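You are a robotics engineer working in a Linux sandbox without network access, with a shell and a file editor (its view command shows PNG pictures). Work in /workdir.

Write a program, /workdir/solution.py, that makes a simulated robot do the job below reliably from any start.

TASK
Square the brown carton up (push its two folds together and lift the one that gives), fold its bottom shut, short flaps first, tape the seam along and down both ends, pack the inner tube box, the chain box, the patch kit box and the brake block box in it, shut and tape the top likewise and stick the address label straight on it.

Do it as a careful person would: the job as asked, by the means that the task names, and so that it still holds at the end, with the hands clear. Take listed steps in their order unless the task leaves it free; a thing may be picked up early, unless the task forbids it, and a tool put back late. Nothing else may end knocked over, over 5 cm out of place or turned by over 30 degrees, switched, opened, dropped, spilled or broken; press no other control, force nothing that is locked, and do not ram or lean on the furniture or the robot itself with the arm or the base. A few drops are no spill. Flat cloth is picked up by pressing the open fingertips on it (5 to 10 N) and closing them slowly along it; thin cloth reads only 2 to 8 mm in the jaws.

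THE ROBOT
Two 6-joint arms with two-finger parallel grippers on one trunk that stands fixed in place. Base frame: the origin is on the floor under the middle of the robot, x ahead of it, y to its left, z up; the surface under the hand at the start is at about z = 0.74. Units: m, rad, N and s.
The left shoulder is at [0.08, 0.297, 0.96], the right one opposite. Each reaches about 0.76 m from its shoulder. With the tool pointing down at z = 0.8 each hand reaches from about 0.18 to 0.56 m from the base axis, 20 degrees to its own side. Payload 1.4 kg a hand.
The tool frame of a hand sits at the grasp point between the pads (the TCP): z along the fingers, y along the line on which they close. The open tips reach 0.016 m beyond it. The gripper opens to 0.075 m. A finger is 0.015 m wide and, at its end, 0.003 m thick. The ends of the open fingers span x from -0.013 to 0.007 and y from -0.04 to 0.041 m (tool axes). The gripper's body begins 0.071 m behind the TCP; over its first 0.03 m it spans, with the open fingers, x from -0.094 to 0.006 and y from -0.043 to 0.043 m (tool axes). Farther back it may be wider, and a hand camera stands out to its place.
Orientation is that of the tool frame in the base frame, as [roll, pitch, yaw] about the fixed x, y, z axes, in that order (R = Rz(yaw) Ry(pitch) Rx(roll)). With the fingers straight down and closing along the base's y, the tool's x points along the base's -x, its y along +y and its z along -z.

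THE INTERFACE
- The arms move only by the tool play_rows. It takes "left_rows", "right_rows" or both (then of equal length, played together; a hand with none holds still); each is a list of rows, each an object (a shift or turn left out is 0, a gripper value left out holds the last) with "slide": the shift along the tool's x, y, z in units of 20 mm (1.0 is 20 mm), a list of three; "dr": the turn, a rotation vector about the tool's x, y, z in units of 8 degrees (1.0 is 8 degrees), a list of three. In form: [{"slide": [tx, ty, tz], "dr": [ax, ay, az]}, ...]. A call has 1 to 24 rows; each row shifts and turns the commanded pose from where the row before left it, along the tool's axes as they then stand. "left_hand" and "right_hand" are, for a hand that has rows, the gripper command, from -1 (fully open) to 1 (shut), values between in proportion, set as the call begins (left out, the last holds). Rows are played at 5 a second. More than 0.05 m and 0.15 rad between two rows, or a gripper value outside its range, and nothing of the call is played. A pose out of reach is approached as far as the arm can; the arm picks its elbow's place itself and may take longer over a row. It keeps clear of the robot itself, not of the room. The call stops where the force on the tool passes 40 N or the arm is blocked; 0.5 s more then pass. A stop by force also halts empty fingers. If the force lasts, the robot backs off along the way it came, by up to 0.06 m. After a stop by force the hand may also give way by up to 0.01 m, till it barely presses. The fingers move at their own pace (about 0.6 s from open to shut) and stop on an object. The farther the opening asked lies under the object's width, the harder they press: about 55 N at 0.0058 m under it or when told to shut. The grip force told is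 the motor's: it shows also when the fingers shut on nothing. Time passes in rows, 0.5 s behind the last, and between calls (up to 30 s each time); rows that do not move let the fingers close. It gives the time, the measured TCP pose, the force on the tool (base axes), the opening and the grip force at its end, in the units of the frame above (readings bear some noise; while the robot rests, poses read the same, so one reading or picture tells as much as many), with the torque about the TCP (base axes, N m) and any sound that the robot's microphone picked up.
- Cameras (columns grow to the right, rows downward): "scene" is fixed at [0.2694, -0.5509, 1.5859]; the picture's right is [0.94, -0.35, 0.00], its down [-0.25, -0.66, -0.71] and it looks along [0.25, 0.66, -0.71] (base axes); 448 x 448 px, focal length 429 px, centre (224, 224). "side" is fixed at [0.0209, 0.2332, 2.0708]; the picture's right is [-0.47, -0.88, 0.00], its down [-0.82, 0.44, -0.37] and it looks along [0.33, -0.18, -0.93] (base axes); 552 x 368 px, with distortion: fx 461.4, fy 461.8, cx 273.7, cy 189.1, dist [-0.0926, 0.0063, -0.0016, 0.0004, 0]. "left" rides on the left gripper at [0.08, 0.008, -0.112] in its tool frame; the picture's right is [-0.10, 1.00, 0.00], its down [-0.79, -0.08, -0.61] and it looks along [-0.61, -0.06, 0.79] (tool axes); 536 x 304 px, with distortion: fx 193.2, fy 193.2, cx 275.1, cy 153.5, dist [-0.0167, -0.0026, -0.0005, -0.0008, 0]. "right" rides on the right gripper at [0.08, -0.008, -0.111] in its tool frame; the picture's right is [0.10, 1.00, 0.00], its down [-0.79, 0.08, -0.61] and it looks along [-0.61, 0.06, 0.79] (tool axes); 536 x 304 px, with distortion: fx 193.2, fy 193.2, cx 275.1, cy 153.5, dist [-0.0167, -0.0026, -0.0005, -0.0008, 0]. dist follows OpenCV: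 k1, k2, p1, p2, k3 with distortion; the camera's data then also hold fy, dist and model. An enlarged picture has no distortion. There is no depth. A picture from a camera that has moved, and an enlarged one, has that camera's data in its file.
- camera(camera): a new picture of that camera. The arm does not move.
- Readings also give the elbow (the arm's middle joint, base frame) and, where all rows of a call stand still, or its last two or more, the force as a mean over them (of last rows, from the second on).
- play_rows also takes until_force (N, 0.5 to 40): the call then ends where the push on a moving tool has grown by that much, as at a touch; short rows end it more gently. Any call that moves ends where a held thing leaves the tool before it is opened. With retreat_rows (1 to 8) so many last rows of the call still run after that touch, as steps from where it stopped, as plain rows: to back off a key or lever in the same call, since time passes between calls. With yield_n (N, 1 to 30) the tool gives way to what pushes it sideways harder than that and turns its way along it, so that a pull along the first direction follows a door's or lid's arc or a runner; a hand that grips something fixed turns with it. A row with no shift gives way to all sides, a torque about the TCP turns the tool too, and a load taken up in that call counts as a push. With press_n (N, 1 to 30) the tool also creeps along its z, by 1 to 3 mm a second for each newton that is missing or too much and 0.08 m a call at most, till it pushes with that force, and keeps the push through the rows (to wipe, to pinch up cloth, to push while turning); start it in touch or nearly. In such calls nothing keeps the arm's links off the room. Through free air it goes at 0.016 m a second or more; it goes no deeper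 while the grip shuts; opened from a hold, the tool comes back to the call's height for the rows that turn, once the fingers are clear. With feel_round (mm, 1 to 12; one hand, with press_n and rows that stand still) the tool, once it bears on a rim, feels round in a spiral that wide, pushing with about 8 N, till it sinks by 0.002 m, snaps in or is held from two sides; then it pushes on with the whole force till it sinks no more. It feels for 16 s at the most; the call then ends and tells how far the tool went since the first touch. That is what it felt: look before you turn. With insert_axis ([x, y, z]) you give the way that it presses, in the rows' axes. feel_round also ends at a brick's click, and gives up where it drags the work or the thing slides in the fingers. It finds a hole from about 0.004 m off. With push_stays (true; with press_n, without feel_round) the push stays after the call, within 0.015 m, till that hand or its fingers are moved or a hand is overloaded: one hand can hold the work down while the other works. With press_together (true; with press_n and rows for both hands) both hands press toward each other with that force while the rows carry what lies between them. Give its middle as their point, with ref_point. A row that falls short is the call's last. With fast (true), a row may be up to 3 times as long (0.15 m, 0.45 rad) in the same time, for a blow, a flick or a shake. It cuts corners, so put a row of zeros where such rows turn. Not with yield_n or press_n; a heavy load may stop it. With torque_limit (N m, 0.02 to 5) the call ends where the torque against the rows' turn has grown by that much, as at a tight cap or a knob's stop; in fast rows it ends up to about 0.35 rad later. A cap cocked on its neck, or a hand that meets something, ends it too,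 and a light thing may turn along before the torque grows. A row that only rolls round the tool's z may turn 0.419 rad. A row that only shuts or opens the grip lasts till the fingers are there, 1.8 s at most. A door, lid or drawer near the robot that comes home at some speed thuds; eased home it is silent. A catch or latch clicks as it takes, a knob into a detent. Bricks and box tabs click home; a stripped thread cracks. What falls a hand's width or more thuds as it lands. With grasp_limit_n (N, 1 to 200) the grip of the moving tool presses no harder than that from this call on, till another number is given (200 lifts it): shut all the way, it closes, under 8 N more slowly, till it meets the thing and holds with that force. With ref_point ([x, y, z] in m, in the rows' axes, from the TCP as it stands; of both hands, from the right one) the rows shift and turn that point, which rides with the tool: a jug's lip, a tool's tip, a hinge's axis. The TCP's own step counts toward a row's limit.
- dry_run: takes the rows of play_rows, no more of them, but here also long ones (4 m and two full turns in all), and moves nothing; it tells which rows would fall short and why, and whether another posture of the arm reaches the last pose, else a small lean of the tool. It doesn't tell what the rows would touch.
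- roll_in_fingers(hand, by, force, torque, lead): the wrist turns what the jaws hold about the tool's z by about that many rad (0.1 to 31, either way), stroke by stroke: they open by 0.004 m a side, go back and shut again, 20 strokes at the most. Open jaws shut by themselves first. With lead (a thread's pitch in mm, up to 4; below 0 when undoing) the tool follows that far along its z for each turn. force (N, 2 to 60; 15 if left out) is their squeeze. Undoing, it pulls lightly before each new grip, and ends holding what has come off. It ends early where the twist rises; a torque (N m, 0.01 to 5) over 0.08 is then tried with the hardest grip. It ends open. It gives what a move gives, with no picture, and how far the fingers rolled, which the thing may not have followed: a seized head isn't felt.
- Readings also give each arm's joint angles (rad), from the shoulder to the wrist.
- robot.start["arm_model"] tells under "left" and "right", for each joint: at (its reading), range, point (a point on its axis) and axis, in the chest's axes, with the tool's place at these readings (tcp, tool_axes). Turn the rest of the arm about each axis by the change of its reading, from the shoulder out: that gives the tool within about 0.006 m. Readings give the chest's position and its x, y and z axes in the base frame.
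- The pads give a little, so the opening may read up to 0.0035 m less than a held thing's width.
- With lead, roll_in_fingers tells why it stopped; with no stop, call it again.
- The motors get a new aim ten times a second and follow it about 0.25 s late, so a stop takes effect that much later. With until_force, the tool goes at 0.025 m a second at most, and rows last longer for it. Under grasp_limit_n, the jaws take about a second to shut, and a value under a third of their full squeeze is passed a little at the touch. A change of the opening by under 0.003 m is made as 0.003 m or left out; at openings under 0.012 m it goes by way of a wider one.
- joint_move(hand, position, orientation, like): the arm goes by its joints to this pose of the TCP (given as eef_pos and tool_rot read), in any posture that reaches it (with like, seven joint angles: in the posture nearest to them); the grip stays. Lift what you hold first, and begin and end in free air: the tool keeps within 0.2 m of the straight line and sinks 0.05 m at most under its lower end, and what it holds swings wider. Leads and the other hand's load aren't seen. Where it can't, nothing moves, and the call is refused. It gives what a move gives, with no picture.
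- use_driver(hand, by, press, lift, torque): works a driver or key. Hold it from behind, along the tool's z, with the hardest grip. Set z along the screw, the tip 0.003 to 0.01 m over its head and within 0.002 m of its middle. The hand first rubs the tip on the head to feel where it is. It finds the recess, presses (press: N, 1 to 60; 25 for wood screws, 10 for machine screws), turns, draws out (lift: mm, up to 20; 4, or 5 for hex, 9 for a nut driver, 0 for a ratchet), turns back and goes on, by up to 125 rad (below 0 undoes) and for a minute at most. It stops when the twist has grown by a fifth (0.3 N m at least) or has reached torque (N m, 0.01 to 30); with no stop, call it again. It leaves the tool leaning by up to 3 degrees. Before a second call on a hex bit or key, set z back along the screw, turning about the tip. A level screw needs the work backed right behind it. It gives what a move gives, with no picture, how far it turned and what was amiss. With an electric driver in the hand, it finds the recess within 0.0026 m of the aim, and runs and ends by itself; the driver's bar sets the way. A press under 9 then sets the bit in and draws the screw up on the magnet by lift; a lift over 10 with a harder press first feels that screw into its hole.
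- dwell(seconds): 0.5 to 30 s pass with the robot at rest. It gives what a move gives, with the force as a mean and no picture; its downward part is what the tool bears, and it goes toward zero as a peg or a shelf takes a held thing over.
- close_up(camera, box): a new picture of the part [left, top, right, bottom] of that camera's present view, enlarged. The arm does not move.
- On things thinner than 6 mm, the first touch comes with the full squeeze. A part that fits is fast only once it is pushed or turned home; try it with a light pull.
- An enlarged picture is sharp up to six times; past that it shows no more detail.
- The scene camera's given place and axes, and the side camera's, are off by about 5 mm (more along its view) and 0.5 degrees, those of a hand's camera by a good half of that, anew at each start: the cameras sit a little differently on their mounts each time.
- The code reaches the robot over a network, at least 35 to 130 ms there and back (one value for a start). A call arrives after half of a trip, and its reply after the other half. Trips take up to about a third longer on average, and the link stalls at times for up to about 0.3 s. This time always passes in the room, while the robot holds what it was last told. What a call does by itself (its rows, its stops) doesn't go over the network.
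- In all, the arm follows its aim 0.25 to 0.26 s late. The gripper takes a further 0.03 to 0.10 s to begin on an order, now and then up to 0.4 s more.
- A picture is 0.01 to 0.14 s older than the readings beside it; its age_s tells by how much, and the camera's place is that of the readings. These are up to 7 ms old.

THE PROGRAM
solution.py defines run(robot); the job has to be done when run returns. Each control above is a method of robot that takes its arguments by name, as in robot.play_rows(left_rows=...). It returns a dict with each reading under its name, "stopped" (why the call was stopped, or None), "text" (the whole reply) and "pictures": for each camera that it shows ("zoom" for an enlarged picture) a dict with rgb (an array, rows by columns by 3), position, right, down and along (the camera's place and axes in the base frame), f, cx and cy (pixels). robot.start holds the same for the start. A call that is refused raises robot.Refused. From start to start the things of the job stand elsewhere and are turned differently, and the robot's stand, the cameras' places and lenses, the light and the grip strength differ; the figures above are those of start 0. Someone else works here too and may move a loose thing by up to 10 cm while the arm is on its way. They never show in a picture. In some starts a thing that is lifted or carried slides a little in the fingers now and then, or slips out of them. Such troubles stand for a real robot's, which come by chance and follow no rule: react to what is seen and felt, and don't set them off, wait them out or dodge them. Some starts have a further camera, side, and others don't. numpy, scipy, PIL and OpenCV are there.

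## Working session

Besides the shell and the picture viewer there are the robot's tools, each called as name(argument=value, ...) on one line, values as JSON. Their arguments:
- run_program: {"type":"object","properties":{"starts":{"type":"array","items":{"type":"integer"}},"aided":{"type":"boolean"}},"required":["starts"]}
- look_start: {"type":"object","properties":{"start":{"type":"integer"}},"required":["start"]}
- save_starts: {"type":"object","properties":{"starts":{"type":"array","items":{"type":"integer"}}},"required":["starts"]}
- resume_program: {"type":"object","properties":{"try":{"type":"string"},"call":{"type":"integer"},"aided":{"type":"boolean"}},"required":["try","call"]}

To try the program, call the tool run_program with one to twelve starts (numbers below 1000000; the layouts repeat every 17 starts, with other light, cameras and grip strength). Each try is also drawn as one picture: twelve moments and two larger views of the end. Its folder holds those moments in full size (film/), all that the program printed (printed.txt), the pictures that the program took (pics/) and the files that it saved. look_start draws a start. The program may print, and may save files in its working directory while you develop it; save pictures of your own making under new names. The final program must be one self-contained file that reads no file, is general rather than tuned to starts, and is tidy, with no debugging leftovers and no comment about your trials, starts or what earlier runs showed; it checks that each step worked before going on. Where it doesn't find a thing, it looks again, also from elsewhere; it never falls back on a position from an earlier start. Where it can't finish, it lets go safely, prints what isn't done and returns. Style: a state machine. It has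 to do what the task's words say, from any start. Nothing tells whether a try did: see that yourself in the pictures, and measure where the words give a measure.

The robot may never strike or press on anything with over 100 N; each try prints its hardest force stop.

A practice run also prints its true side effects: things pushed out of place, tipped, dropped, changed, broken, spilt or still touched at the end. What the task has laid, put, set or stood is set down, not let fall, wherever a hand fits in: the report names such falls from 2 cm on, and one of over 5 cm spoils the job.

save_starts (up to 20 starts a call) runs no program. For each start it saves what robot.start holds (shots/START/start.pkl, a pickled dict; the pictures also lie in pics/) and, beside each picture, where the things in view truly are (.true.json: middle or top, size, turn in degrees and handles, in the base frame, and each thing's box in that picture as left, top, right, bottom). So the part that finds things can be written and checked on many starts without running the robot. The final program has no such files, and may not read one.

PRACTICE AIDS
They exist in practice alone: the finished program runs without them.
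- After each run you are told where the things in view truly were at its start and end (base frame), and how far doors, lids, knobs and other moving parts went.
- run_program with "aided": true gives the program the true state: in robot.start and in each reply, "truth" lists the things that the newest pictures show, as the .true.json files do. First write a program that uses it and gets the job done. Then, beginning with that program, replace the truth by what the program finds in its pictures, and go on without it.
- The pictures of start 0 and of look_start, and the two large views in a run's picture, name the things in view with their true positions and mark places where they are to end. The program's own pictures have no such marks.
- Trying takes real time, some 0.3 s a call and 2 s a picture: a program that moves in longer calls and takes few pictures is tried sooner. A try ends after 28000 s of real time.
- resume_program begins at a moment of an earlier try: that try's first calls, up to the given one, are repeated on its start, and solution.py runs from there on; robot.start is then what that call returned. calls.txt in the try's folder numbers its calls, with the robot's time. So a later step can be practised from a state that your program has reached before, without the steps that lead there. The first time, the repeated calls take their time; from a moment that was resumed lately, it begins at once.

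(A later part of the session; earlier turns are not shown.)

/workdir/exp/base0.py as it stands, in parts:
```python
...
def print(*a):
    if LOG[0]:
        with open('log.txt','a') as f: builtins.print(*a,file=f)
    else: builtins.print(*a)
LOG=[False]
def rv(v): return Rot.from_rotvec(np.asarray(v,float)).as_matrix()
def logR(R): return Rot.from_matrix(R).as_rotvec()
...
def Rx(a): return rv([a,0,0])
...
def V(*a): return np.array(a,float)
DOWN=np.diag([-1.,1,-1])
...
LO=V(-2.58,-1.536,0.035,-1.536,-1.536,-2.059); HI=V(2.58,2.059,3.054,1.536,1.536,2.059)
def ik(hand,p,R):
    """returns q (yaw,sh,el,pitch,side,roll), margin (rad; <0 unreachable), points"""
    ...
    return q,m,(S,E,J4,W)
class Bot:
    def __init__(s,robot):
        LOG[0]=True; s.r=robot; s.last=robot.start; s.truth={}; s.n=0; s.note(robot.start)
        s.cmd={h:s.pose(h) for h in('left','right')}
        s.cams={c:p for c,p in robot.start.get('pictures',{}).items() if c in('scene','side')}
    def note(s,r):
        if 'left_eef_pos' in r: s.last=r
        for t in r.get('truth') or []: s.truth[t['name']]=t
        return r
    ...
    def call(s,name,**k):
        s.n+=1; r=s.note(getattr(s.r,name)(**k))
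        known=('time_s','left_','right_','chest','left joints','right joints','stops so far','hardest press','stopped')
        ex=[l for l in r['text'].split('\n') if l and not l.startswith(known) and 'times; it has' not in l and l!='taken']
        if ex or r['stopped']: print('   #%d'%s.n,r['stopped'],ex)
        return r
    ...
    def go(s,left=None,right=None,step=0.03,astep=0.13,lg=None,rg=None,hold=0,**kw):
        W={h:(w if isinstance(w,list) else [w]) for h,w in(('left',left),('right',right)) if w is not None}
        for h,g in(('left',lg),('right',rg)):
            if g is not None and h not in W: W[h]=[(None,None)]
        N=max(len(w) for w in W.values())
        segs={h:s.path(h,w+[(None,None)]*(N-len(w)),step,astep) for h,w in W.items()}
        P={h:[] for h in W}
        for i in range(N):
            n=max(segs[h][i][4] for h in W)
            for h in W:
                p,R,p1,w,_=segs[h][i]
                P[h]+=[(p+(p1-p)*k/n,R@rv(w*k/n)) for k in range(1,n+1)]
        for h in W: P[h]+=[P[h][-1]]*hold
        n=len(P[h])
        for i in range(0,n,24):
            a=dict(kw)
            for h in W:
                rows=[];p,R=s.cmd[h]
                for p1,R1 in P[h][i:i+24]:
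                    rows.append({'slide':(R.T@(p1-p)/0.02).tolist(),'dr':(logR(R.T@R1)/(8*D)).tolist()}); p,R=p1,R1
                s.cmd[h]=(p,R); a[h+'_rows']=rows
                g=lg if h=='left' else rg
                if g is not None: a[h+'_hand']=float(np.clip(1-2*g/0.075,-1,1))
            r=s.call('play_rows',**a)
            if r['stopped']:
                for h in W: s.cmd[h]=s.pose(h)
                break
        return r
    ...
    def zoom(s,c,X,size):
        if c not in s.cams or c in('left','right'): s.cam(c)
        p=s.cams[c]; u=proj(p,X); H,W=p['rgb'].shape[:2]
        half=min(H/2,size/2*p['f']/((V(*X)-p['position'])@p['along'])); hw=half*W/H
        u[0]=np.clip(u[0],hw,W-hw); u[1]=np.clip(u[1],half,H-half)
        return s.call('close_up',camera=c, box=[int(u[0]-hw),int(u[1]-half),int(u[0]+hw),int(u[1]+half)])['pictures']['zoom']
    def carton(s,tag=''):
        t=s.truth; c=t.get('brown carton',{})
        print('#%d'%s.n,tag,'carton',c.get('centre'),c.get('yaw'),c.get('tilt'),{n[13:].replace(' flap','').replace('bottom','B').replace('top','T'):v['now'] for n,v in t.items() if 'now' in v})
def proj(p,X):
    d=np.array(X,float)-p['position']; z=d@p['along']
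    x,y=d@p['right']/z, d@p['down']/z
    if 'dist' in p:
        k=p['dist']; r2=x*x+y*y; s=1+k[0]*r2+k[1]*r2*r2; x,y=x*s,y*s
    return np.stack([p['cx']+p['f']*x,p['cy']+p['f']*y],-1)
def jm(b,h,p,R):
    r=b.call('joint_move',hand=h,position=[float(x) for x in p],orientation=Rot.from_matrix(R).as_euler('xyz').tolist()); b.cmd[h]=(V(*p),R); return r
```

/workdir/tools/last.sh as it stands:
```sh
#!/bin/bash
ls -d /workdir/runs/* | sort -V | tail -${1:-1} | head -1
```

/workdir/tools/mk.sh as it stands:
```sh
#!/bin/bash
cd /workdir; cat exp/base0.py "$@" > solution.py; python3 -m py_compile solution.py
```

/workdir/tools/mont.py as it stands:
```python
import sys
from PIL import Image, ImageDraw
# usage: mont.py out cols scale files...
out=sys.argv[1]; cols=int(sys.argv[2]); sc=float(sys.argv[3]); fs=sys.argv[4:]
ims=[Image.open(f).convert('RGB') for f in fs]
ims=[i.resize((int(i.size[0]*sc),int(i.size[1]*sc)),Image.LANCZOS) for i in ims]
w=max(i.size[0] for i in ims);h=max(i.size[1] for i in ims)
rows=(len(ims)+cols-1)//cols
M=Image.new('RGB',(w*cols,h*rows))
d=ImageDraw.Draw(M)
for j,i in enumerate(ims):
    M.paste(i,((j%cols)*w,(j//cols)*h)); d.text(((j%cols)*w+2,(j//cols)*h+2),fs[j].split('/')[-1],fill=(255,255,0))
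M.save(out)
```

```bash
cd /workdir
cat >> exp/base0.py <<'E'
def fk(h,q):
    b=V(0.06,0.3 if h=='left' else -0.3,0.96); e=V(np.cos(q[0]),np.sin(q[0]),0); n=V(-e[1],e[0],0); up=V(0,0,1)
    dr=lambda a:e*np.sin(a)+up*np.cos(a)
    S=b+.02*e; E=S+.264*dr(q[1]); J4=E+.2523*dr(q[1]+q[2]-.2402); l4=dr(q[1]+q[2]+q[3]); W=J4+.0741*l4
    x0=np.cross(n,l4); z=l4*np.cos(q[4])+n*np.sin(q[4]); x=x0*np.cos(q[5])+np.cross(z,x0)*np.sin(q[5])
    A=np.array([up,n,n,n,-x0,z]); P=np.array([b,S,E,J4,W,W])
    masses=[(1,1.47,(S+E)/2),(2,.98,(E+J4)/2),(3,.47,W-.05*x0),(4,.35,W+.03*z),(5,.6,W+.09*z+.004*x)]
    tau=np.array([sum(A[j]@np.cross(c-P[j],V(0,0,-9.81*m)) for k,m,c in masses if k>=j) for j in range(6)])
    return W+.044*x+.1662*z,np.c_[x,np.cross(z,x),z],A,P,tau
COMP=V(0,.0004,.0014,.006,.006,0)
CAL={'right':(V(-.6,-.1,-.1,-1.2,2.1,-1.2)*D,V(-.002,-.002,0)),'left':(V(.6,.1,-.2,2.9,-1.3,-1.4)*D,V(.014,.004,0))}
class Cal(Bot):
    def pose(s,h):
        q=ik(h,*Bot.pose(s,h))[0]; q=q+CAL[h][0]+COMP*fk(h,q)[4]; p,R=fk(h,q)[:2]; return p+CAL[h][1],R
    def raw(s,h,p,R):
        q,m,_=ik(h,p-CAL[h][1],R); q=q-CAL[h][0]-COMP*fk(h,q)[4]
        if min(m,(q-LO).min(),(HI-q).min())<0.02: print('LIMIT',h,p,q); raise SystemExit
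        return fk(h,q)[:2]
    def dq(s,h): return (ik(h,s.pose(h)[0]-CAL[h][1],s.pose(h)[1])[0]-ik(h,s.cmd[h][0]-CAL[h][1],s.cmd[h][1])[0])/D
    def show(s,tag='',hands=('left','right')):
        for h in hands:
            p,R=s.pose(h); c,C=s.cmd[h]
            print('#%d'%s.n,tag,h[0],p.round(3),'err',np.round((p-c)*1e3),'dq',s.dq(h).round(1),'F',s.last[h+'_force'],'T',s.last[h+'_wrist_torque'],'w',s.last[h+'_gripper_width'],s.last[h+'_finger_force'])
    def save(s): pickle.dump((s.cmd,s.cams,s.n,s.truth),open('state%d.pkl'%s.n,'wb')); print('saved',s.n)
    def load(s,f): s.cmd,s.cams,s.n,t=pickle.load(open(f,'rb')); s.truth={**t,**s.truth}
def tip(p,R): return V(*p)-R@V(0,0,.016),R
E
python3 - <<'E'
s=open('/workdir/exp/base0.py').read()
s=s.replace("""rows=[];p,R=s.cmd[h]
                for p1,R1 in P[h][i:i+24]:
""","""rows=[];p,R=s.raw(h,*s.cmd[h])
                for w in P[h][i:i+24]:
                    p1,R1=s.raw(h,*w)
""").replace("s.cmd[h]=(p,R); a[h+'_rows']","s.cmd[h]=w; a[h+'_rows']")
open('/workdir/exp/base0.py','w').write(s)
E
cat > exp/e3.py <<'E'
def run(robot):
    import os; builtins.print(os.getcwd(), os.listdir('.'))
    b=Cal(robot)
    RL=lambda t:Rx(-t*D)@DOWN; RR=lambda t:Rx(t*D)@DOWN
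    x=.397
    b.go(left=tip((x,.082,.85),RL(15)),right=tip((x,-.325,.85),RR(15)),lg=0,rg=0); b.show()
    b.go(left=tip((x,.082,.755),RL(15)),right=tip((x,-.325,.755),RR(15))); b.show()
    for z in (.745,.74,.736):
        b.go(left=tip((x,.082,z),RL(15)),right=tip((x,-.325,z),RR(15)),step=.003); b.show(z)
    b.zoom('scene',(x,-.31,.76),.2)
    z=.741
    for d in (0,.008,.016):
        b.go(left=tip((x,.073-d,z),RL(15)),right=tip((x,-.313+d,z),RR(15)),step=.004); b.show(d); b.carton()
    b.save()
    for a in (10,20,30,45,60,75,90):
        yl=.07-.08*min(1,(a/75)**2); t=15+30*min(1,a/75)**2; r=.16-.02*min(1,a/45)
        b.go(left=tip((x,yl+.003-.008,z),RL(t)),right=tip((x,yl-.22-r*np.cos(a*D)-.003+.008,.738+r*np.sin(a*D)),RR(t)),step=.008); b.show(a); b.carton()
        if a in(20,45,90): b.zoom('scene',(x,-.12,.82),.5)
    b.save()
    b.go(right=(b.cmd['right'][0]+V(0,-.06,0),None),step=.008); b.carton()
    b.go(right=(b.cmd['right'][0]+V(0,-.06,0),None),step=.008); b.carton()
    b.call('dwell',seconds=10); b.carton(); b.zoom('scene',(x,-.12,.82),.5)
E
tools/mk.sh exp/e3.py
cat > tools/res.sh <<'E'
#!/bin/bash
cd /workdir; L=$(tools/last.sh); echo $L; cat $L/log.txt; tail -5 $L/printed.txt; python3 tools/mont.py view/a.png ${1:-3} ${2:-1} $(ls $L/pics/*.png | grep -v /000_)
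E
chmod +x tools/res.sh
```

```text
(no output)
```

run_program(starts=[14], aided=true)

```text
start 14: the program ran to its end; ended at 0 s after 0 calls; force stops 0; side effects: none; picture: runs/006_start14/film.png
truly, at the start (base frame, m): brown carton middle [0.4, -0.04, 0.742], turned -90.0 degrees; inner tube box middle [0.32, 0.155, 0.761], turned 2.0 degrees; brown carton inside top [0.355, -0.04, 0.823], turned -90.0 degrees; chain box middle [0.298, 0.248, 0.755], turned 59.0 degrees; patch kit box middle [0.45, 0.15, 0.752], turned -93.0 degrees; brake block box middle [0.423, 0.265, 0.755], turned -76.0 degrees; address label middle [0.575, 0.19, 0.815], turned -90.0 degrees; brown carton left bottom flap middle [0.313, -0.01, 0.748], turned to 0.0 degrees (shut 90.0, open 0.0); brown carton front bottom flap middle [0.309, -0.04, 0.742], turned to 0.0 degrees (shut 90.0, open 0.0); brown carton back bottom flap middle [0.309, -0.2, 0.751], turned to 0.0 degrees (shut 90.0, open 0.0); brown carton left wall middle [0.4, -0.01, 0.748], turned to 2.0 degrees (shut 90.0, open 0.0); brown carton right bottom flap middle [0.312, -0.23, 0.745], turned to -0.0 degrees (shut 90.0, open 0.0); brown carton back wall middle [0.4, -0.2, 0.751], turned to 178.0 degrees (shut 90.0, open 0.0); brown carton right wall middle [0.4, -0.23, 0.745], turned to 2.0 degrees (shut 90.0, open 0.0); brown carton left top flap middle [0.487, -0.01, 0.748], turned to 0.0 degrees (shut 90.0, open 0.0); brown carton front top flap middle [0.491, -0.04, 0.742], turned to 0.0 degrees (shut 90.0, open 0.0)
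truly, at the end (base frame, m): brown carton middle [0.4, -0.04, 0.742], turned -90.0 degrees; inner tube box middle [0.32, 0.155, 0.761], turned 2.0 degrees; brown carton inside top [0.355, -0.04, 0.823], turned -90.0 degrees; chain box middle [0.298, 0.248, 0.755], turned 59.0 degrees; patch kit box middle [0.45, 0.15, 0.752], turned -93.0 degrees; brake block box middle [0.423, 0.265, 0.755], turned -76.0 degrees; address label middle [0.575, 0.19, 0.815], turned -90.0 degrees; brown carton left bottom flap middle [0.313, -0.01, 0.748], turned to 0.0 degrees (shut 90.0, open 0.0); brown carton front bottom flap middle [0.309, -0.04, 0.742], turned to 0.0 degrees (shut 90.0, open 0.0); brown carton back bottom flap middle [0.309, -0.2, 0.751], turned to 0.0 degrees (shut 90.0, open 0.0); brown carton left wall middle [0.4, -0.01, 0.748], turned to 2.0 degrees (shut 90.0, open 0.0); brown carton right bottom flap middle [0.312, -0.23, 0.745], turned to -0.0 degrees (shut 90.0, open 0.0); brown carton back wall middle [0.4, -0.2, 0.751], turned to 178.0 degrees (shut 90.0, open 0.0); brown carton right wall middle [0.4, -0.23, 0.745], turned to 2.0 degrees (shut 90.0, open 0.0); brown carton left top flap middle [0.487, -0.01, 0.748], turned to 0.0 degrees (shut 90.0, open 0.0); brown carton front top flap middle [0.491, -0.04, 0.742], turned to 0.0 degrees (shut 90.0, open 0.0)
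truly, parts that move: brown carton left bottom flap turns from 90 (shut) to 0 (open) degrees: 0 at the start, 0 to 0 on the way, 0 at the end; brown carton front bottom flap turns from 90 (shut) to 0 (open) degrees: 0 at the start, 0 to 0 on the way, 0 at the end; brown carton back bottom flap turns from 90 (shut) to 0 (open) degrees: 0 at the start, 0 to 0 on the way, 0 at the end; brown carton left wall turns from 90 (shut) to 0 (open) degrees: 2 at the start, 2 to 2 on the way, 2 at the end; brown carton right bottom flap turns from 90 (shut) to 0 (open) degrees: -0 at the start, -0 to -0 on the way, -0 at the end; brown carton back wall turns from 90 (shut) to 0 (open) degrees: 178 at the start, 178 to 178 on the way, 178 at the end; brown carton right wall turns from 90 (shut) to 0 (open) degrees: 2 at the start, 2 to 2 on the way, 2 at the end; brown carton left top flap turns from 90 (shut) to 0 (open) degrees: 0 at the start, 0 to 0 on the way, 0 at the end
/workdir/runs/006_start14 ['.link', 'solution.py', 'printed.txt', 'pics']
```

```bash
/workdir/tools/res.sh
```

```text
/workdir/runs/006_start14
LIMIT left [0.2921 0.1736 1.0208] [-0.4522  0.1296  1.5294  1.4769 -0.0066 -0.4417]
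/workdir/runs/006_start14 ['.link', 'solution.py', 'printed.txt', 'pics']Traceback (most recent call last):
  File "/workdir/tools/mont.py", line 7, in <module>
    w=max(i.size[0] for i in ims);h=max(i.size[1] for i in ims)
ValueError: max() iterable argument is empty
```

View /workdir/view/a.png

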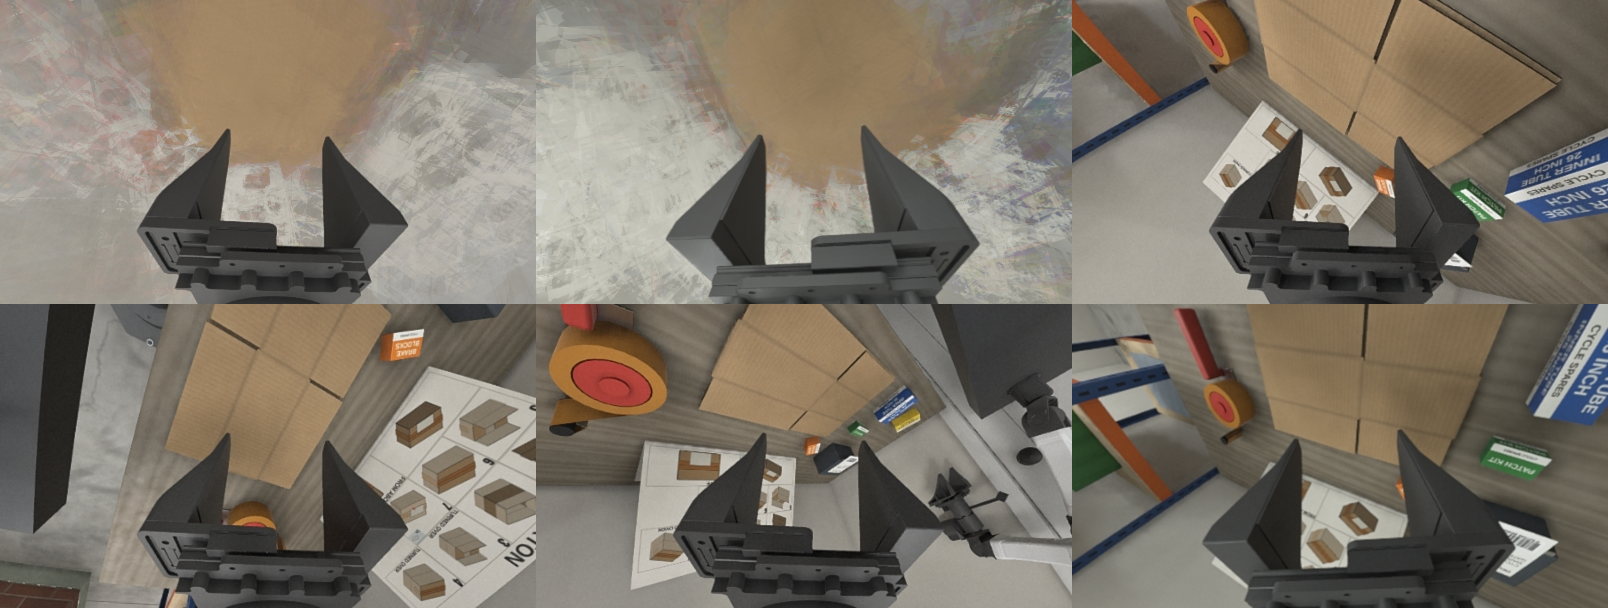

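```bash
cd /workdir; sed -i "s/if min(m,(q-LO).min(),(HI-q).min())<0.02/if min(m+.15,(q-LO).min(),(HI-q).min())<0.0/" exp/base0.py; sed -i 's/echo \$L; cat/rm -f view\/a.png; echo $L; cat/' tools/res.sh; tools/mk.sh exp/e3.py
```

```text
(no output)
```

run_program(starts=[14], aided=true)

```text
start 14: the program ran to its end; ended at 38 s after 23 calls; force stops 3, the hardest at 46 N; side effects: none; picture: runs/007_start14/film.png
truly, at the start (base frame, m): brown carton middle [0.4, -0.04, 0.742], turned -90.0 degrees; inner tube box middle [0.32, 0.155, 0.761], turned 2.0 degrees; brown carton inside top [0.355, -0.04, 0.823], turned -90.0 degrees; chain box middle [0.298, 0.248, 0.755], turned 59.0 degrees; patch kit box middle [0.45, 0.15, 0.752], turned -93.0 degrees; brake block box middle [0.423, 0.265, 0.755], turned -76.0 degrees; address label middle [0.575, 0.19, 0.815], turned -90.0 degrees; brown carton left bottom flap middle [0.313, -0.01, 0.748], turned to 0.0 degrees (shut 90.0, open 0.0); brown carton front bottom flap middle [0.309, -0.04, 0.742], turned to 0.0 degrees (shut 90.0, open 0.0); brown carton back bottom flap middle [0.309, -0.2, 0.751], turned to 0.0 degrees (shut 90.0, open 0.0); brown carton left wall middle [0.4, -0.01, 0.748], turned to 2.0 degrees (shut 90.0, open 0.0); brown carton right bottom flap middle [0.312, -0.23, 0.745], turned to -0.0 degrees (shut 90.0, open 0.0); brown carton back wall middle [0.4, -0.2, 0.751], turned to 178.0 degrees (shut 90.0, open 0.0); brown carton right wall middle [0.4, -0.23, 0.745], turned to 2.0 degrees (shut 90.0, open 0.0); brown carton left top flap middle [0.487, -0.01, 0.748], turned to 0.0 degrees (shut 90.0, open 0.0); brown carton front top flap middle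 [0.491, -0.04, 0.742], turned to 0.0 degrees (shut 90.0, open 0.0)
truly, at the end (base frame, m): brown carton middle [0.404, -0.047, 0.742], turned -88.0 degrees; inner tube box middle [0.32, 0.155, 0.761], turned 2.0 degrees; brown carton inside top [0.359, -0.049, 0.824], turned -88.0 degrees; chain box middle [0.298, 0.248, 0.755], turned 59.0 degrees; patch kit box middle [0.45, 0.15, 0.752], turned -93.0 degrees; brake block box middle [0.423, 0.265, 0.755], turned -76.0 degrees; address label middle [0.575, 0.19, 0.815], turned -90.0 degrees; brown carton left wall middle [0.403, -0.017, 0.748], turned to 2.0 degrees (shut 90.0, open 0.0); red tape gun middle [0.448, -0.433, 0.769], turned 5.0 degrees; brown carton left bottom flap middle [0.315, -0.02, 0.748], turned to 0.3 degrees (shut 90.0, open 0.0); brown carton left top flap middle [0.49, -0.014, 0.748], turned to 0.1 degrees (shut 90.0, open 0.0); brown carton front bottom flap middle [0.312, -0.05, 0.742], turned to -0.0 degrees (shut 90.0, open 0.0); brown carton front top flap middle [0.495, -0.044, 0.742], turned to 0.2 degrees (shut 90.0, open 0.0); brown carton right wall middle [0.409, -0.237, 0.745], turned to 2.0 degrees (shut 90.0, open 0.0); brown carton right bottom flap middle [0.322, -0.24, 0.745], turned to 0.0 degrees (shut 90.0, open 0.0); brown carton right top flap middle [0.497, -0.235, 0.745], turned to -0.0 degrees (shut 90.0, open 0.0)
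truly, parts that move: brown carton left bottom flap turns from 90 (shut) to 0 (open) degrees: 0 at the start, 0 to 0.3 on the way, 0.3 at the end; brown carton front bottom flap turns from 90 (shut) to 0 (open) degrees: 0 at the start, 0 to 0 on the way, -0 at the end; brown carton back bottom flap turns from 90 (shut) to 0 (open) degrees: 0 at the start, 0 to 0 on the way, -0 at the end; brown carton left wall turns from 90 (shut) to 0 (open) degrees: 2 at the start, 2 to 2.1 on the way, 2 at the end; brown carton right bottom flap turns from 90 (shut) to 0 (open) degrees: -0 at the start, -0 to -0 on the way, 0 at the end; brown carton back wall turns from 90 (shut) to 0 (open) degrees: 178 at the start, 177.9 to 178 on the way, 178 at the end; brown carton right wall turns from 90 (shut) to 0 (open) degrees: 2 at the start, 2 to 2.1 on the way, 2 at the end; brown carton left top flap turns from 90 (shut) to 0 (open) degrees: 0 at the start, 0 to 0.1 on the way, 0.1 at the end
/workdir/runs/007_start14 ['.link', 'solution.py', 'printed.txt', 'pics']
```

```bash
/workdir/tools/res.sh
```

```text
/workdir/runs/007_start14
#1  l [0.394 0.09  0.867] err [-3.  4.  1.] dq [ 0.1 -0.4  0.3  0.9  0.6 -0.3] F [-6.5, 2.6, -1.0] T [0.1, 0.05, 0.02] w 0.0 40.3
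#1  r [ 0.397 -0.329  0.868] err [-0.  0.  3.] dq [ 0.3 -0.4 -0.1  0.3 -0.9  1.4] F [-4.8, 1.9, -1.2] T [-0.03, 0.02, -0.09] w 0.0 33.2
#2  l [0.395 0.089 0.773] err [-2.  3.  3.] dq [ 0.2 -0.4 -0.1  1.3  0.3 -0.4] F [-0.4, 0.1, 2.0] T [0.05, 0.07, 0.01] w 0.0 40.3
#2  r [ 0.393 -0.329  0.774] err [-4.  0.  4.] dq [ 0.1 -0.6  0.2  1.2 -0.4  0.4] F [0.5, -0.3, 2.3] T [-0.04, 0.06, -0.05] w 0.0 34.0
#3 0.745 l [0.398 0.087 0.762] err [1. 1. 1.] dq [ 0.  -0.2 -0.1  0.3  0.4 -0.4] F [-0.1, 0.9, 3.1] T [0.09, 0.02, 0.02] w 0.0 40.1
#3 0.745 r [ 0.396 -0.329  0.763] err [-1.  0.  2.] dq [ 0.1 -0.4  0.   0.4 -0.4  0.5] F [-0.4, -0.6, 3.2] T [-0.04, 0.09, -0.05] w 0.0 33.4
#4 0.74 l [0.397 0.087 0.757] err [0. 1. 1.] dq [ 0.1 -0.3  0.1  0.2  0.4 -0.5] F [-0.1, 0.1, 2.7] T [0.09, 0.03, 0.02] w 0.0 40.5
#4 0.74 r [ 0.396 -0.329  0.758] err [-1.  0.  3.] dq [ 0.1 -0.3 -0.1  0.7 -0.4  0.5] F [-1.7, 0.9, 1.4] T [-0.04, 0.03, -0.02] w 0.0 33.2
#5 0.736 l [0.397 0.087 0.754] err [0. 1. 3.] dq [ 0.  -0.4 -0.1  0.5  0.2 -0.4] F [-1.3, 1.2, 6.0] T [0.1, 0.07, 0.01] w 0.0 39.7
#5 0.736 r [ 0.396 -0.33   0.754] err [-1. -1.  2.] dq [ 0.  -0.3 -0.1  0.5 -0.4  0.4] F [-1.1, -0.9, 3.8] T [-0.06, 0.08, -0.03] w 0.0 34.0
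#7 0 l [0.397 0.078 0.757] err [0. 1. 1.] dq [ 0.1 -0.4  0.5 -0.4  0.3  0.5] F [-4.8, 3.1, 1.8] T [0.07, -0.05, -0.01] w 0.0 40.3
#7 0 r [ 0.397 -0.32   0.755] err [-0. -3. -2.] dq [-0.1  0.5 -0.5  0.4 -0.5 -0.7] F [5.1, -1.6, -1.9] T [-0.02, 0.04, 0.06] w 0.0 33.7
#7  carton [0.4, -0.04, 0.742] -90.0 0 {'left B': 0.0, 'front B': 0.0, 'back B': 0.0, 'left wall': 2.0, 'right B': -0.0, 'back wall': 178.0, 'right wall': 2.0, 'left T': 0.0, 'front T': 0.0, 'right T': -0.0}
#8 0.008 l [0.398 0.073 0.758] err [1. 4. 1.] dq [ 0.2 -0.5  0.3  0.   0.8  1. ] F [-4.6, 5.1, 4.0] T [-0.04, -0.03, -0.07] w 0.0 40.3
#8 0.008 r [ 0.396 -0.315  0.755] err [-1. -6. -1.] dq [-0.4  0.5 -0.7  0.8 -1.  -1.2] F [2.9, -2.9, -2.0] T [0.08, 0.0, 0.05] w 0.0 33.4
#8  carton [0.4, -0.041, 0.742] -90.0 0 {'left B': 0.0, 'front B': 0.0, 'back B': 0.0, 'left wall': 2.0, 'right B': -0.0, 'back wall': 178.0, 'right wall': 2.0, 'left T': 0.0, 'front T': 0.0, 'right T': -0.0}
#9 0.016 l [0.398 0.072 0.757] err [ 1. 11.  1.] dq [ 0.4 -0.7  0.4  1.   2.2  1.5] F [-3.5, 8.9, 7.6] T [-0.07, -0.03, -0.07] w 0.0 39.6
#9 0.016 r [ 0.396 -0.313  0.755] err [ -1. -12.  -1.] dq [-0.4  0.3 -0.7  0.9 -3.1 -1.6] F [4.9, -7.0, 2.2] T [0.07, 0.01, 0.02] w 0.0 34.0
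#9  carton [0.4, -0.041, 0.742] -90.0 0 {'left B': 0.0, 'front B': 0.0, 'back B': 0.0, 'left wall': 2.0, 'right B': -0.0, 'back wall': 178.0, 'right wall': 2.0, 'left T': 0.0, 'front T': 0.0, 'right T': -0.0}
saved 9
#10 10 l [0.397 0.074 0.756] err [ 0.  7. -0.] dq [ 0.1 -0.1 -0.2  1.2  1.7  0.5] F [-0.6, 1.9, 1.5] T [0.08, -0.02, 0.04] w 0.0 40.8
#10 10 r [ 0.399 -0.313  0.776] err [ 2. -9. -4.] dq [-0.   0.2  0.1 -1.1 -2.7 -0.8] F [-1.2, -2.1, -3.3] T [-0.14, -0.07, 0.02] w 0.0 33.3
#10  carton [0.401, -0.04, 0.748] -89.0 3 {'left B': 0.0, 'front B': 0.0, 'back B': 0.0, 'left wall': 2.0, 'right B': -0.0, 'back wall': 178.0, 'right wall': 2.0, 'left T': 0.0, 'front T': 0.0, 'right T': -0.0}
#11 20 l [0.396 0.075 0.755] err [-1. 11. -1.] dq [ 0.3 -0.3  0.1  1.6  2.5  0.6] F [3.6, 3.0, 4.1] T [0.14, 0.06, 0.03] w 0.0 39.9
#11 20 r [ 0.4   -0.309  0.799] err [  3. -12.  -6.] dq [-0.2  0.6 -0.3 -1.1 -3.2 -1. ] F [0.2, -4.7, -3.3] T [-0.13, -0.06, 0.03] w 0.0 33.6
#11  carton [0.402, -0.038, 0.754] -89.0 7 {'left B': 0.0, 'front B': 0.0, 'back B': 0.0, 'left wall': 2.0, 'right B': -0.0, 'back wall': 178.0, 'right wall': 2.0, 'left T': 0.0, 'front T': 0.0, 'right T': -0.0}
#13 30 l [0.396 0.075 0.755] err [-1. 17. -1.] dq [ 0.5 -0.4 -0.   2.8  4.   1. ] F [0.4, 6.1, 7.1] T [0.2, 0.11, 0.08] w 0.0 40.3
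#13 30 r [ 0.4   -0.306  0.82 ] err [  3. -16.  -6.] dq [-0.2  0.3 -0.2 -1.1 -4.7 -0.9] F [0.2, -4.6, -3.7] T [-0.18, -0.09, 0.01] w 0.0 33.1
#13  carton [0.402, -0.038, 0.761] -89.0 10 {'left B': 0.0, 'front B': 0.0, 'back B': 0.0, 'left wall': 2.0, 'right B': -0.0, 'back wall': 178.0, 'right wall': 2.0, 'left T': 0.0, 'front T': 0.0, 'right T': -0.0}
#14 45 l [0.396 0.074 0.753] err [-1. 30. -2.] dq [ 1.1 -1.  -0.3  5.7  6.7  2.4] F [7.1, 14.5, 21.3] T [0.39, 0.19, -0.06] w 0.0 39.7
#14 45 r [ 0.402 -0.302  0.841] err [  5. -22. -10.] dq [-0.4  0.6 -0.4 -1.5 -6.4 -1.4] F [1.5, -7.0, -1.5] T [-0.19, -0.08, -0.03] w 0.0 33.3
#14  carton [0.402, -0.036, 0.767] -89.0 13 {'left B': 0.0, 'front B': 0.0, 'back B': 0.0, 'left wall': 2.0, 'right B': -0.0, 'back wall': 178.0, 'right wall': 2.0, 'left T': 0.0, 'front T': 0.0, 'right T': -0.0}
   #16 stopped in row 3 (left hand): the force on the tool passed its limit at 46 N (the readings are from after the stop); the commanded pose is now the measured one []
#16 60 l [0.396 0.071 0.755] err [0. 0. 0.] dq [0. 0. 0. 0. 0. 0.] F [-3.3, 4.2, 3.8] T [-0.08, 0.01, -0.03] w 0.0 0.1
#16 60 r [ 0.402 -0.307  0.851] err [0. 0. 0.] dq [0. 0. 0. 0. 0. 0.] F [2.6, -5.4, -0.3] T [0.05, 0.03, 0.06] w 0.0 34.0
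#16  carton [0.402, -0.043, 0.769] -89.0 15 {'left B': 0.0, 'front B': -0.0, 'back B': -0.0, 'left wall': 2.0, 'right B': 0.0, 'back wall': 178.0, 'right wall': 2.0, 'left T': 0.0, 'front T': 0.0, 'right T': -0.0}
   #17 stopped in row 7 (left hand): the force on the tool passed its limit at 45 N (the readings are from after the stop); the commanded pose is now the measured one []
#17 75 l [0.396 0.071 0.754] err [0. 0. 0.] dq [0. 0. 0. 0. 0. 0.] F [-2.0, 8.0, 9.2] T [-0.04, -0.06, 0.03] w 0.0 0.1
#17 75 r [ 0.404 -0.307  0.858] err [0. 0. 0.] dq [0. 0. 0. 0. 0. 0.] F [4.3, -3.6, -1.1] T [0.06, -0.03, 0.01] w 0.0 33.8
#17  carton [0.403, -0.042, 0.772] -89.0 16 {'left B': 0.0, 'front B': -0.0, 'back B': -0.0, 'left wall': 2.0, 'right B': 0.0, 'back wall': 178.0, 'right wall': 2.0, 'left T': 0.0, 'front T': 0.0, 'right T': -0.0}
   #18 stopped in row 6 (left hand): the force on the tool passed its limit at 43 N (the readings are from after the stop); the commanded pose is now the measured one []
#18 90 l [0.396 0.071 0.754] err [0. 0. 0.] dq [0. 0. 0. 0. 0. 0.] F [-4.6, 6.5, 6.6] T [-0.03, -0.04, 0.04] w 0.0 0.0
#18 90 r [ 0.406 -0.307  0.859] err [0. 0. 0.] dq [0. 0. 0. 0. 0. 0.] F [-5.6, 0.1, 0.8] T [0.06, 0.02, -0.04] w 0.0 33.9
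#18  carton [0.403, -0.042, 0.772] -88.0 16 {'left B': 0.0, 'front B': -0.0, 'back B': -0.0, 'left wall': 2.1, 'right B': 0.0, 'back wall': 177.9, 'right wall': 2.1, 'left T': 0.0, 'front T': 0.0, 'right T': -0.0}
saved 19
#20  carton [0.404, -0.047, 0.742] -88.0 0 {'left B': 0.3, 'front B': -0.0, 'back B': -0.0, 'left wall': 2.0, 'right B': 0.0, 'back wall': 178.0, 'right wall': 2.0, 'left T': 0.1, 'front T': 0.2, 'right T': -0.0}
#21  carton [0.404, -0.047, 0.742] -88.0 0 {'left B': 0.3, 'front B': -0.0, 'back B': -0.0, 'left wall': 2.0, 'right B': 0.0, 'back wall': 178.0, 'right wall': 2.0, 'left T': 0.1, 'front T': 0.2, 'right T': -0.0}
#22  carton [0.404, -0.047, 0.742] -88.0 0 {'left B': 0.3, 'front B': -0.0, 'back B': -0.0, 'left wall': 2.0, 'right B': 0.0, 'back wall': 178.0, 'right wall': 2.0, 'left T': 0.1, 'front T': 0.2, 'right T': -0.0}
/workdir/runs/007_start14 ['.link', 'solution.py', 'printed.txt', 'pics']
```

View /workdir/view/a.png

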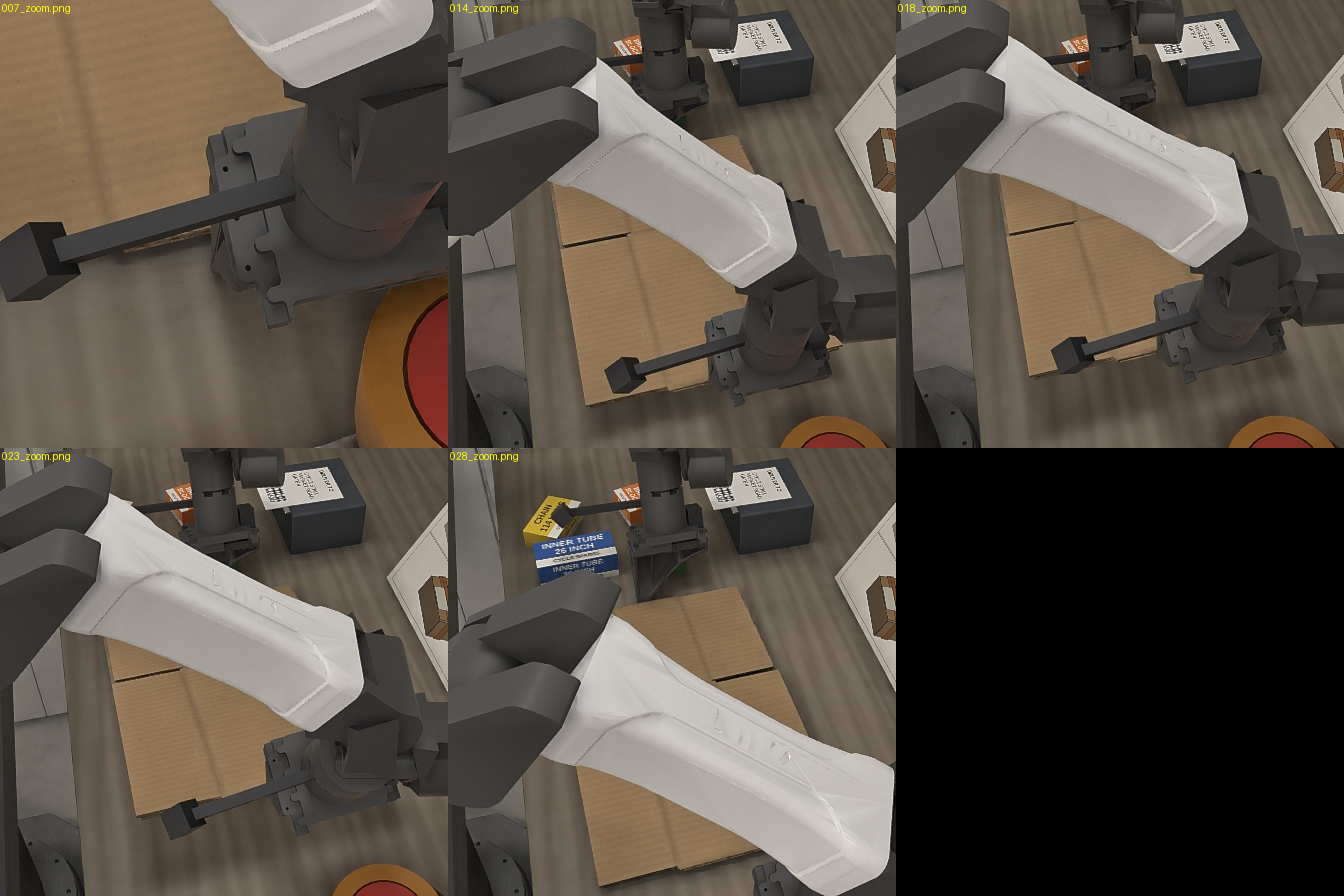

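```bash
cd /workdir; python3 - <<'E'
s=open('exp/base0.py').read()
a=s.index('class Bot:'); b=s.index('def proj(p,X):'); c=s.index('def jm('); d=s.index('def fk(h,q)'); e=s.index('class Cal(Bot)')
new=s[:a]+s[b:c]+s[d:e]+'''
K=V(80,80,80,10,10,10)
def tip(p,R,F=None): return (V(*p)-R@V(0,0,.016),R)+(() if F is None else ((V(*F),V(0,0,.016)),))
class Bot:
    """waypoint = (p,R[,(force on world, tool point)]); load[h]=(mass, tool point)"""
    def __init__(s,robot,state=None):
        LOG[0]=True; s.r=robot; s.last=robot.start; s.truth={}; s.n=0; s.data=[]
        if state: s.__dict__.update(pickle.load(open(state,'rb')))
        s.note(robot.start)
        if state: return
        s.cmd={h:s.pose(h) for h in('left','right')}; s.bias={h:np.zeros(6) for h in s.cmd}; s.load={}; s.sent={h:s.read(h) for h in s.cmd}
        s.cams={c:p for c,p in robot.start.get('pictures',{}).items() if c in('scene','side')}
    def save(s): pickle.dump({k:v for k,v in s.__dict__.items() if k!='r'},open('state%d.pkl'%s.n,'wb')); print('saved',s.n)
    def note(s,r):
        if 'left_eef_pos' in r: s.last=r
        for t in r.get('truth') or []: s.truth[t['name']]=t
        return r
    def read(s,h): return V(*s.last[h+'_eef_pos']),Rot.from_euler('xyz',s.last[h+'_tool_rot']).as_matrix()
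    def pose(s,h):
        q=ik(h,*s.read(h))[0]; q=q+CAL[h][0]+COMP*fk(h,q)[4]; p,R=fk(h,q)[:2]; return p+CAL[h][1],R
    def tq(s,h,p,R,F,at):
        q=ik(h,p-CAL[h][1],R)[0]; p0,_,A,P,_=fk(h,q); return np.cross(A,p0+R@at-P)@F
    def raw(s,h,p,R,bias):
        q,m,_=ik(h,p-CAL[h][1],R); q=q-CAL[h][0]-COMP*fk(h,q)[4]+bias
        if min(m+.15,(q-LO).min(),(HI-q).min())<0.0: print('LIMIT',h,p,q); raise SystemExit
        return fk(h,q)[:2]
    def call(s,name,**k):
        s.n+=1; r=s.note(getattr(s.r,name)(**k))
        known=('time_s','left_','right_','chest','left joints','right joints','stops so far','hardest press','stopped')
        ex=[l for l in r['text'].split('\\n') if l and not l.startswith(known) and 'times; it has' not in l and l!='taken']
        if ex or r['stopped']: print('   #%d'%s.n,r['stopped'],ex)
        return r
    def go(s,left=None,right=None,step=0.03,astep=0.11,lg=None,rg=None,hold=0,**kw):
        W={h:(w if isinstance(w,list) else [w]) for h,w in(('left',left),('right',right)) if w is not None}
        for h,g in(('left',lg),('right',rg)):
            if g is not None and h not in W: W[h]=[None]
        N=max(len(w) for w in W.values()); P={h:[] for h in W}; cur={h:s.cmd[h]+(s.bias[h],) for h in W}
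        for i in range(N):
            nxt={}; n=1
            for h in W:
                p,R,bi=cur[h]; w=W[h][i] if i<len(W[h]) else None
                if w is None: nxt[h]=cur[h]; continue
                p1=p if w[0] is None else V(*w[0]); R1=R if w[1] is None else w[1]
                b1=s.tq(h,p1,R1,*w[2])/K if len(w)>2 else np.zeros(6)
                nxt[h]=(p1,R1,b1); db=np.linalg.norm(b1-bi)
                n=max(n,int(np.ceil(max((np.linalg.norm(p1-p)+.1*db)/step,(np.linalg.norm(logR(R.T@R1))+db)/astep)-1e-6)))
            for h in W:
                (p,R,b0),(p1,R1,b1)=cur[h],nxt[h]; w=logR(R.T@R1)
                P[h]+=[(p+(p1-p)*k/n,R@rv(w*k/n),b0+(b1-b0)*k/n) for k in range(1,n+1)]
            cur=nxt
        for h in W: P[h]+=[P[h][-1]]*hold
        n=len(P[h])
        for i in range(0,n,24):
            a=dict(kw)
            for h in W:
                rows=[];p,R=s.sent[h]
                for w in P[h][i:i+24]:
                    lb=s.tq(h,w[0],w[1],V(0,0,9.81*s.load[h][0]),s.load[h][1])/K if h in s.load else 0
                    p1,R1=s.raw(h,w[0],w[1],w[2]+lb)
                    rows.append({'slide':(R.T@(p1-p)/0.02).tolist(),'dr':(logR(R.T@R1)/(8*D)).tolist()}); p,R=p1,R1
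                s.cmd[h]=w[:2]; s.bias[h]=w[2]; s.sent[h]=(p,R); a[h+'_rows']=rows
                g=lg if h=='left' else rg
                if g is not None: a[h+'_hand']=float(np.clip(1-2*g/0.075,-1,1))
            r=s.call('play_rows',**a)
            if r['stopped']:
                for h in W: s.cmd[h]=s.pose(h); s.sent[h]=s.read(h); s.bias[h]=np.zeros(6)
                if 'until_force' not in kw: s.look(); raise SystemExit
                break
        for h in W:
            q=ik(h,*s.read(h))[0]; p0,_,A,Pp,_=fk(h,q)
            s.data.append((s.dq(h),np.cross(A,p0-Pp)@V(*r[h+'_force'])+A@V(*r[h+'_wrist_torque'])))
        return r
    def dq(s,h): return (ik(h,*s.read(h))[0]-ik(h,*s.sent[h])[0])
    def show(s,tag='',hands=('left','right')):
        for h in hands:
            p,R=s.pose(h); c,C=s.cmd[h]
            print('#%d'%s.n,tag,h[0],p.round(3),'err',np.round((p-c)*1e3).astype(int),'dq',(s.dq(h)/D).round(1),'F',np.round(s.last[h+'_force']).astype(int),'w',s.last[h+'_gripper_width'])
    def cam(s,c):
        r=s.call('camera',camera=c); s.cams[c]=r['pictures'][c]; return r['pictures'][c]
    def look(s,X=(.4,-.1,.82),size=.5):
        for c in('scene','side'): s.zoom(c,X,size)
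    def zoom(s,c,X,size):
        if c not in s.cams or c in('left','right'): s.cam(c)
        p=s.cams[c]; u=proj(p,X); H,W=p['rgb'].shape[:2]
        half=min(H/2,size/2*p['f']/((V(*X)-p['position'])@p['along'])); hw=half*W/H
        u[0]=np.clip(u[0],hw,W-hw); u[1]=np.clip(u[1],half,H-half)
        return s.call('close_up',camera=c, box=[int(u[0]-hw),int(u[1]-half),int(u[0]+hw),int(u[1]+half)])['pictures']['zoom']
    def carton(s,tag=''):
        t={v['name']:v for v in s.last.get('truth',[])}; c=s.truth.get('brown carton',{})
        print('#%d'%s.n,tag,'C' if 'brown carton' in t else 'old',c.get('centre'),c.get('yaw'),c.get('tilt'),' '.join(sorted(n.split()[3][0].upper()+n[13]+'=%g'%v['now'] for n,v in t.items() if 'now' in v and abs(v['now'])>.5)))
'''
open('exp/base1.py','w').write(new)
E
sed -i 's/base0/base1/' tools/mk.sh
cat > exp/e3.py <<'E'
def run(robot):
    b=Bot(robot)
    RL=lambda t:Rx(-t*D)@DOWN; RR=lambda t:Rx(t*D)@DOWN
    x=.397; z=.7415; t=12
    b.go(left=tip((x,.082,.85),RL(t)),right=tip((x,-.325,.85),RR(t)),lg=0,rg=0)
    b.go(left=[tip((x,.082,.755),RL(t)),tip((x,.078,z),RL(t))],right=[tip((x,-.325,.755),RR(t)),tip((x,-.318,z),RR(t))],step=.015); b.show()
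    b.save()
    for F in (0,3,8,12,16,20,25,30,35):
        b.go(left=tip((x,.07,z),RL(t),(0,-F,0)),right=tip((x,-.31,z),RR(t),(0,F,0)),step=.004); b.show(F); b.carton()
        if b.truth['brown carton left wall']['now']>6: break
    b.look()
    d=np.array(b.data); print('K',(d[:,0]*d[:,1]).sum(0)/(d[:,0]**2).sum(0))
    b.save()
E
tools/mk.sh exp/e3.py
```

```text
(no output)
```

run_program(starts=[14], aided=true)

```text
start 14: the program ran to its end; ended at 13 s after 10 calls; force stops 0; side effects: spares carton back is still touched; spares carton left is still touched; picture: runs/008_start14/film.png
truly, at the start (base frame, m): brown carton middle [0.4, -0.04, 0.742], turned -90.0 degrees; inner tube box middle [0.32, 0.155, 0.761], turned 2.0 degrees; brown carton inside top [0.355, -0.04, 0.823], turned -90.0 degrees; chain box middle [0.298, 0.248, 0.755], turned 59.0 degrees; patch kit box middle [0.45, 0.15, 0.752], turned -93.0 degrees; brake block box middle [0.423, 0.265, 0.755], turned -76.0 degrees; address label middle [0.575, 0.19, 0.815], turned -90.0 degrees; brown carton left bottom flap middle [0.313, -0.01, 0.748], turned to 0.0 degrees (shut 90.0, open 0.0); brown carton front bottom flap middle [0.309, -0.04, 0.742], turned to 0.0 degrees (shut 90.0, open 0.0); brown carton back bottom flap middle [0.309, -0.2, 0.751], turned to 0.0 degrees (shut 90.0, open 0.0); brown carton left wall middle [0.4, -0.01, 0.748], turned to 2.0 degrees (shut 90.0, open 0.0); brown carton right bottom flap middle [0.312, -0.23, 0.745], turned to -0.0 degrees (shut 90.0, open 0.0); brown carton back wall middle [0.4, -0.2, 0.751], turned to 178.0 degrees (shut 90.0, open 0.0); brown carton right wall middle [0.4, -0.23, 0.745], turned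 to 2.0 degrees (shut 90.0, open 0.0); brown carton left top flap middle [0.487, -0.01, 0.748], turned to 0.0 degrees (shut 90.0, open 0.0); brown carton front top flap middle [0.491, -0.04, 0.742], turned to 0.0 degrees (shut 90.0, open 0.0)
truly, at the end (base frame, m): brown carton middle [0.395, -0.04, 0.744], turned -88.0 degrees; inner tube box middle [0.32, 0.155, 0.761], turned 2.0 degrees; brown carton inside top [0.35, -0.043, 0.826], turned -88.0 degrees; chain box middle [0.298, 0.248, 0.755], turned 59.0 degrees; patch kit box middle [0.45, 0.15, 0.752], turned -93.0 degrees; brake block box middle [0.423, 0.265, 0.755], turned -76.0 degrees; address label middle [0.575, 0.19, 0.815], turned -90.0 degrees; brown carton left wall middle [0.394, -0.01, 0.752], turned to 2.0 degrees (shut 90.0, open 0.0); brown carton right wall middle [0.401, -0.23, 0.743], turned to 2.0 degrees (shut 90.0, open 0.0); brown carton back wall middle [0.4, -0.2, 0.75], turned to 178.0 degrees (shut 90.0, open 0.0); brown carton right bottom flap middle [0.313, -0.233, 0.743], turned to 0.1 degrees (shut 90.0, open 0.0); brown carton left bottom flap middle [0.307, -0.013, 0.752], turned to 0.0 degrees (shut 90.0, open 0.0); brown carton left top flap middle [0.481, -0.008, 0.752], turned to 0.0 degrees (shut 90.0, open 0.0); red tape gun middle [0.448, -0.433, 0.769], turned 5.0 degrees; brown carton back bottom flap middle [0.308, -0.203, 0.75], turned to 0.0 degrees (shut 90.0, open 0.0); brown carton front bottom flap middle [0.304, -0.043, 0.744], turned to 0.0 degrees (shut 90.0, open 0.0)
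truly, parts that move: brown carton left bottom flap turns from 90 (shut) to 0 (open) degrees: 0 at the start, 0 to 0 on the way, 0 at the end; brown carton front bottom flap turns from 90 (shut) to 0 (open) degrees: 0 at the start, 0 to 0 on the way, 0 at the end; brown carton back bottom flap turns from 90 (shut) to 0 (open) degrees: 0 at the start, 0 to 0 on the way, 0 at the end; brown carton left wall turns from 90 (shut) to 0 (open) degrees: 2 at the start, 2 to 2 on the way, 2 at the end; brown carton right bottom flap turns from 90 (shut) to 0 (open) degrees: -0 at the start, -0 to 0.1 on the way, 0.1 at the end; brown carton back wall turns from 90 (shut) to 0 (open) degrees: 178 at the start, 178 to 178 on the way, 178 at the end; brown carton right wall turns from 90 (shut) to 0 (open) degrees: 2 at the start, 2 to 2 on the way, 2 at the end; brown carton left top flap turns from 90 (shut) to 0 (open) degrees: 0 at the start, 0 to 0 on the way, 0 at the end
```

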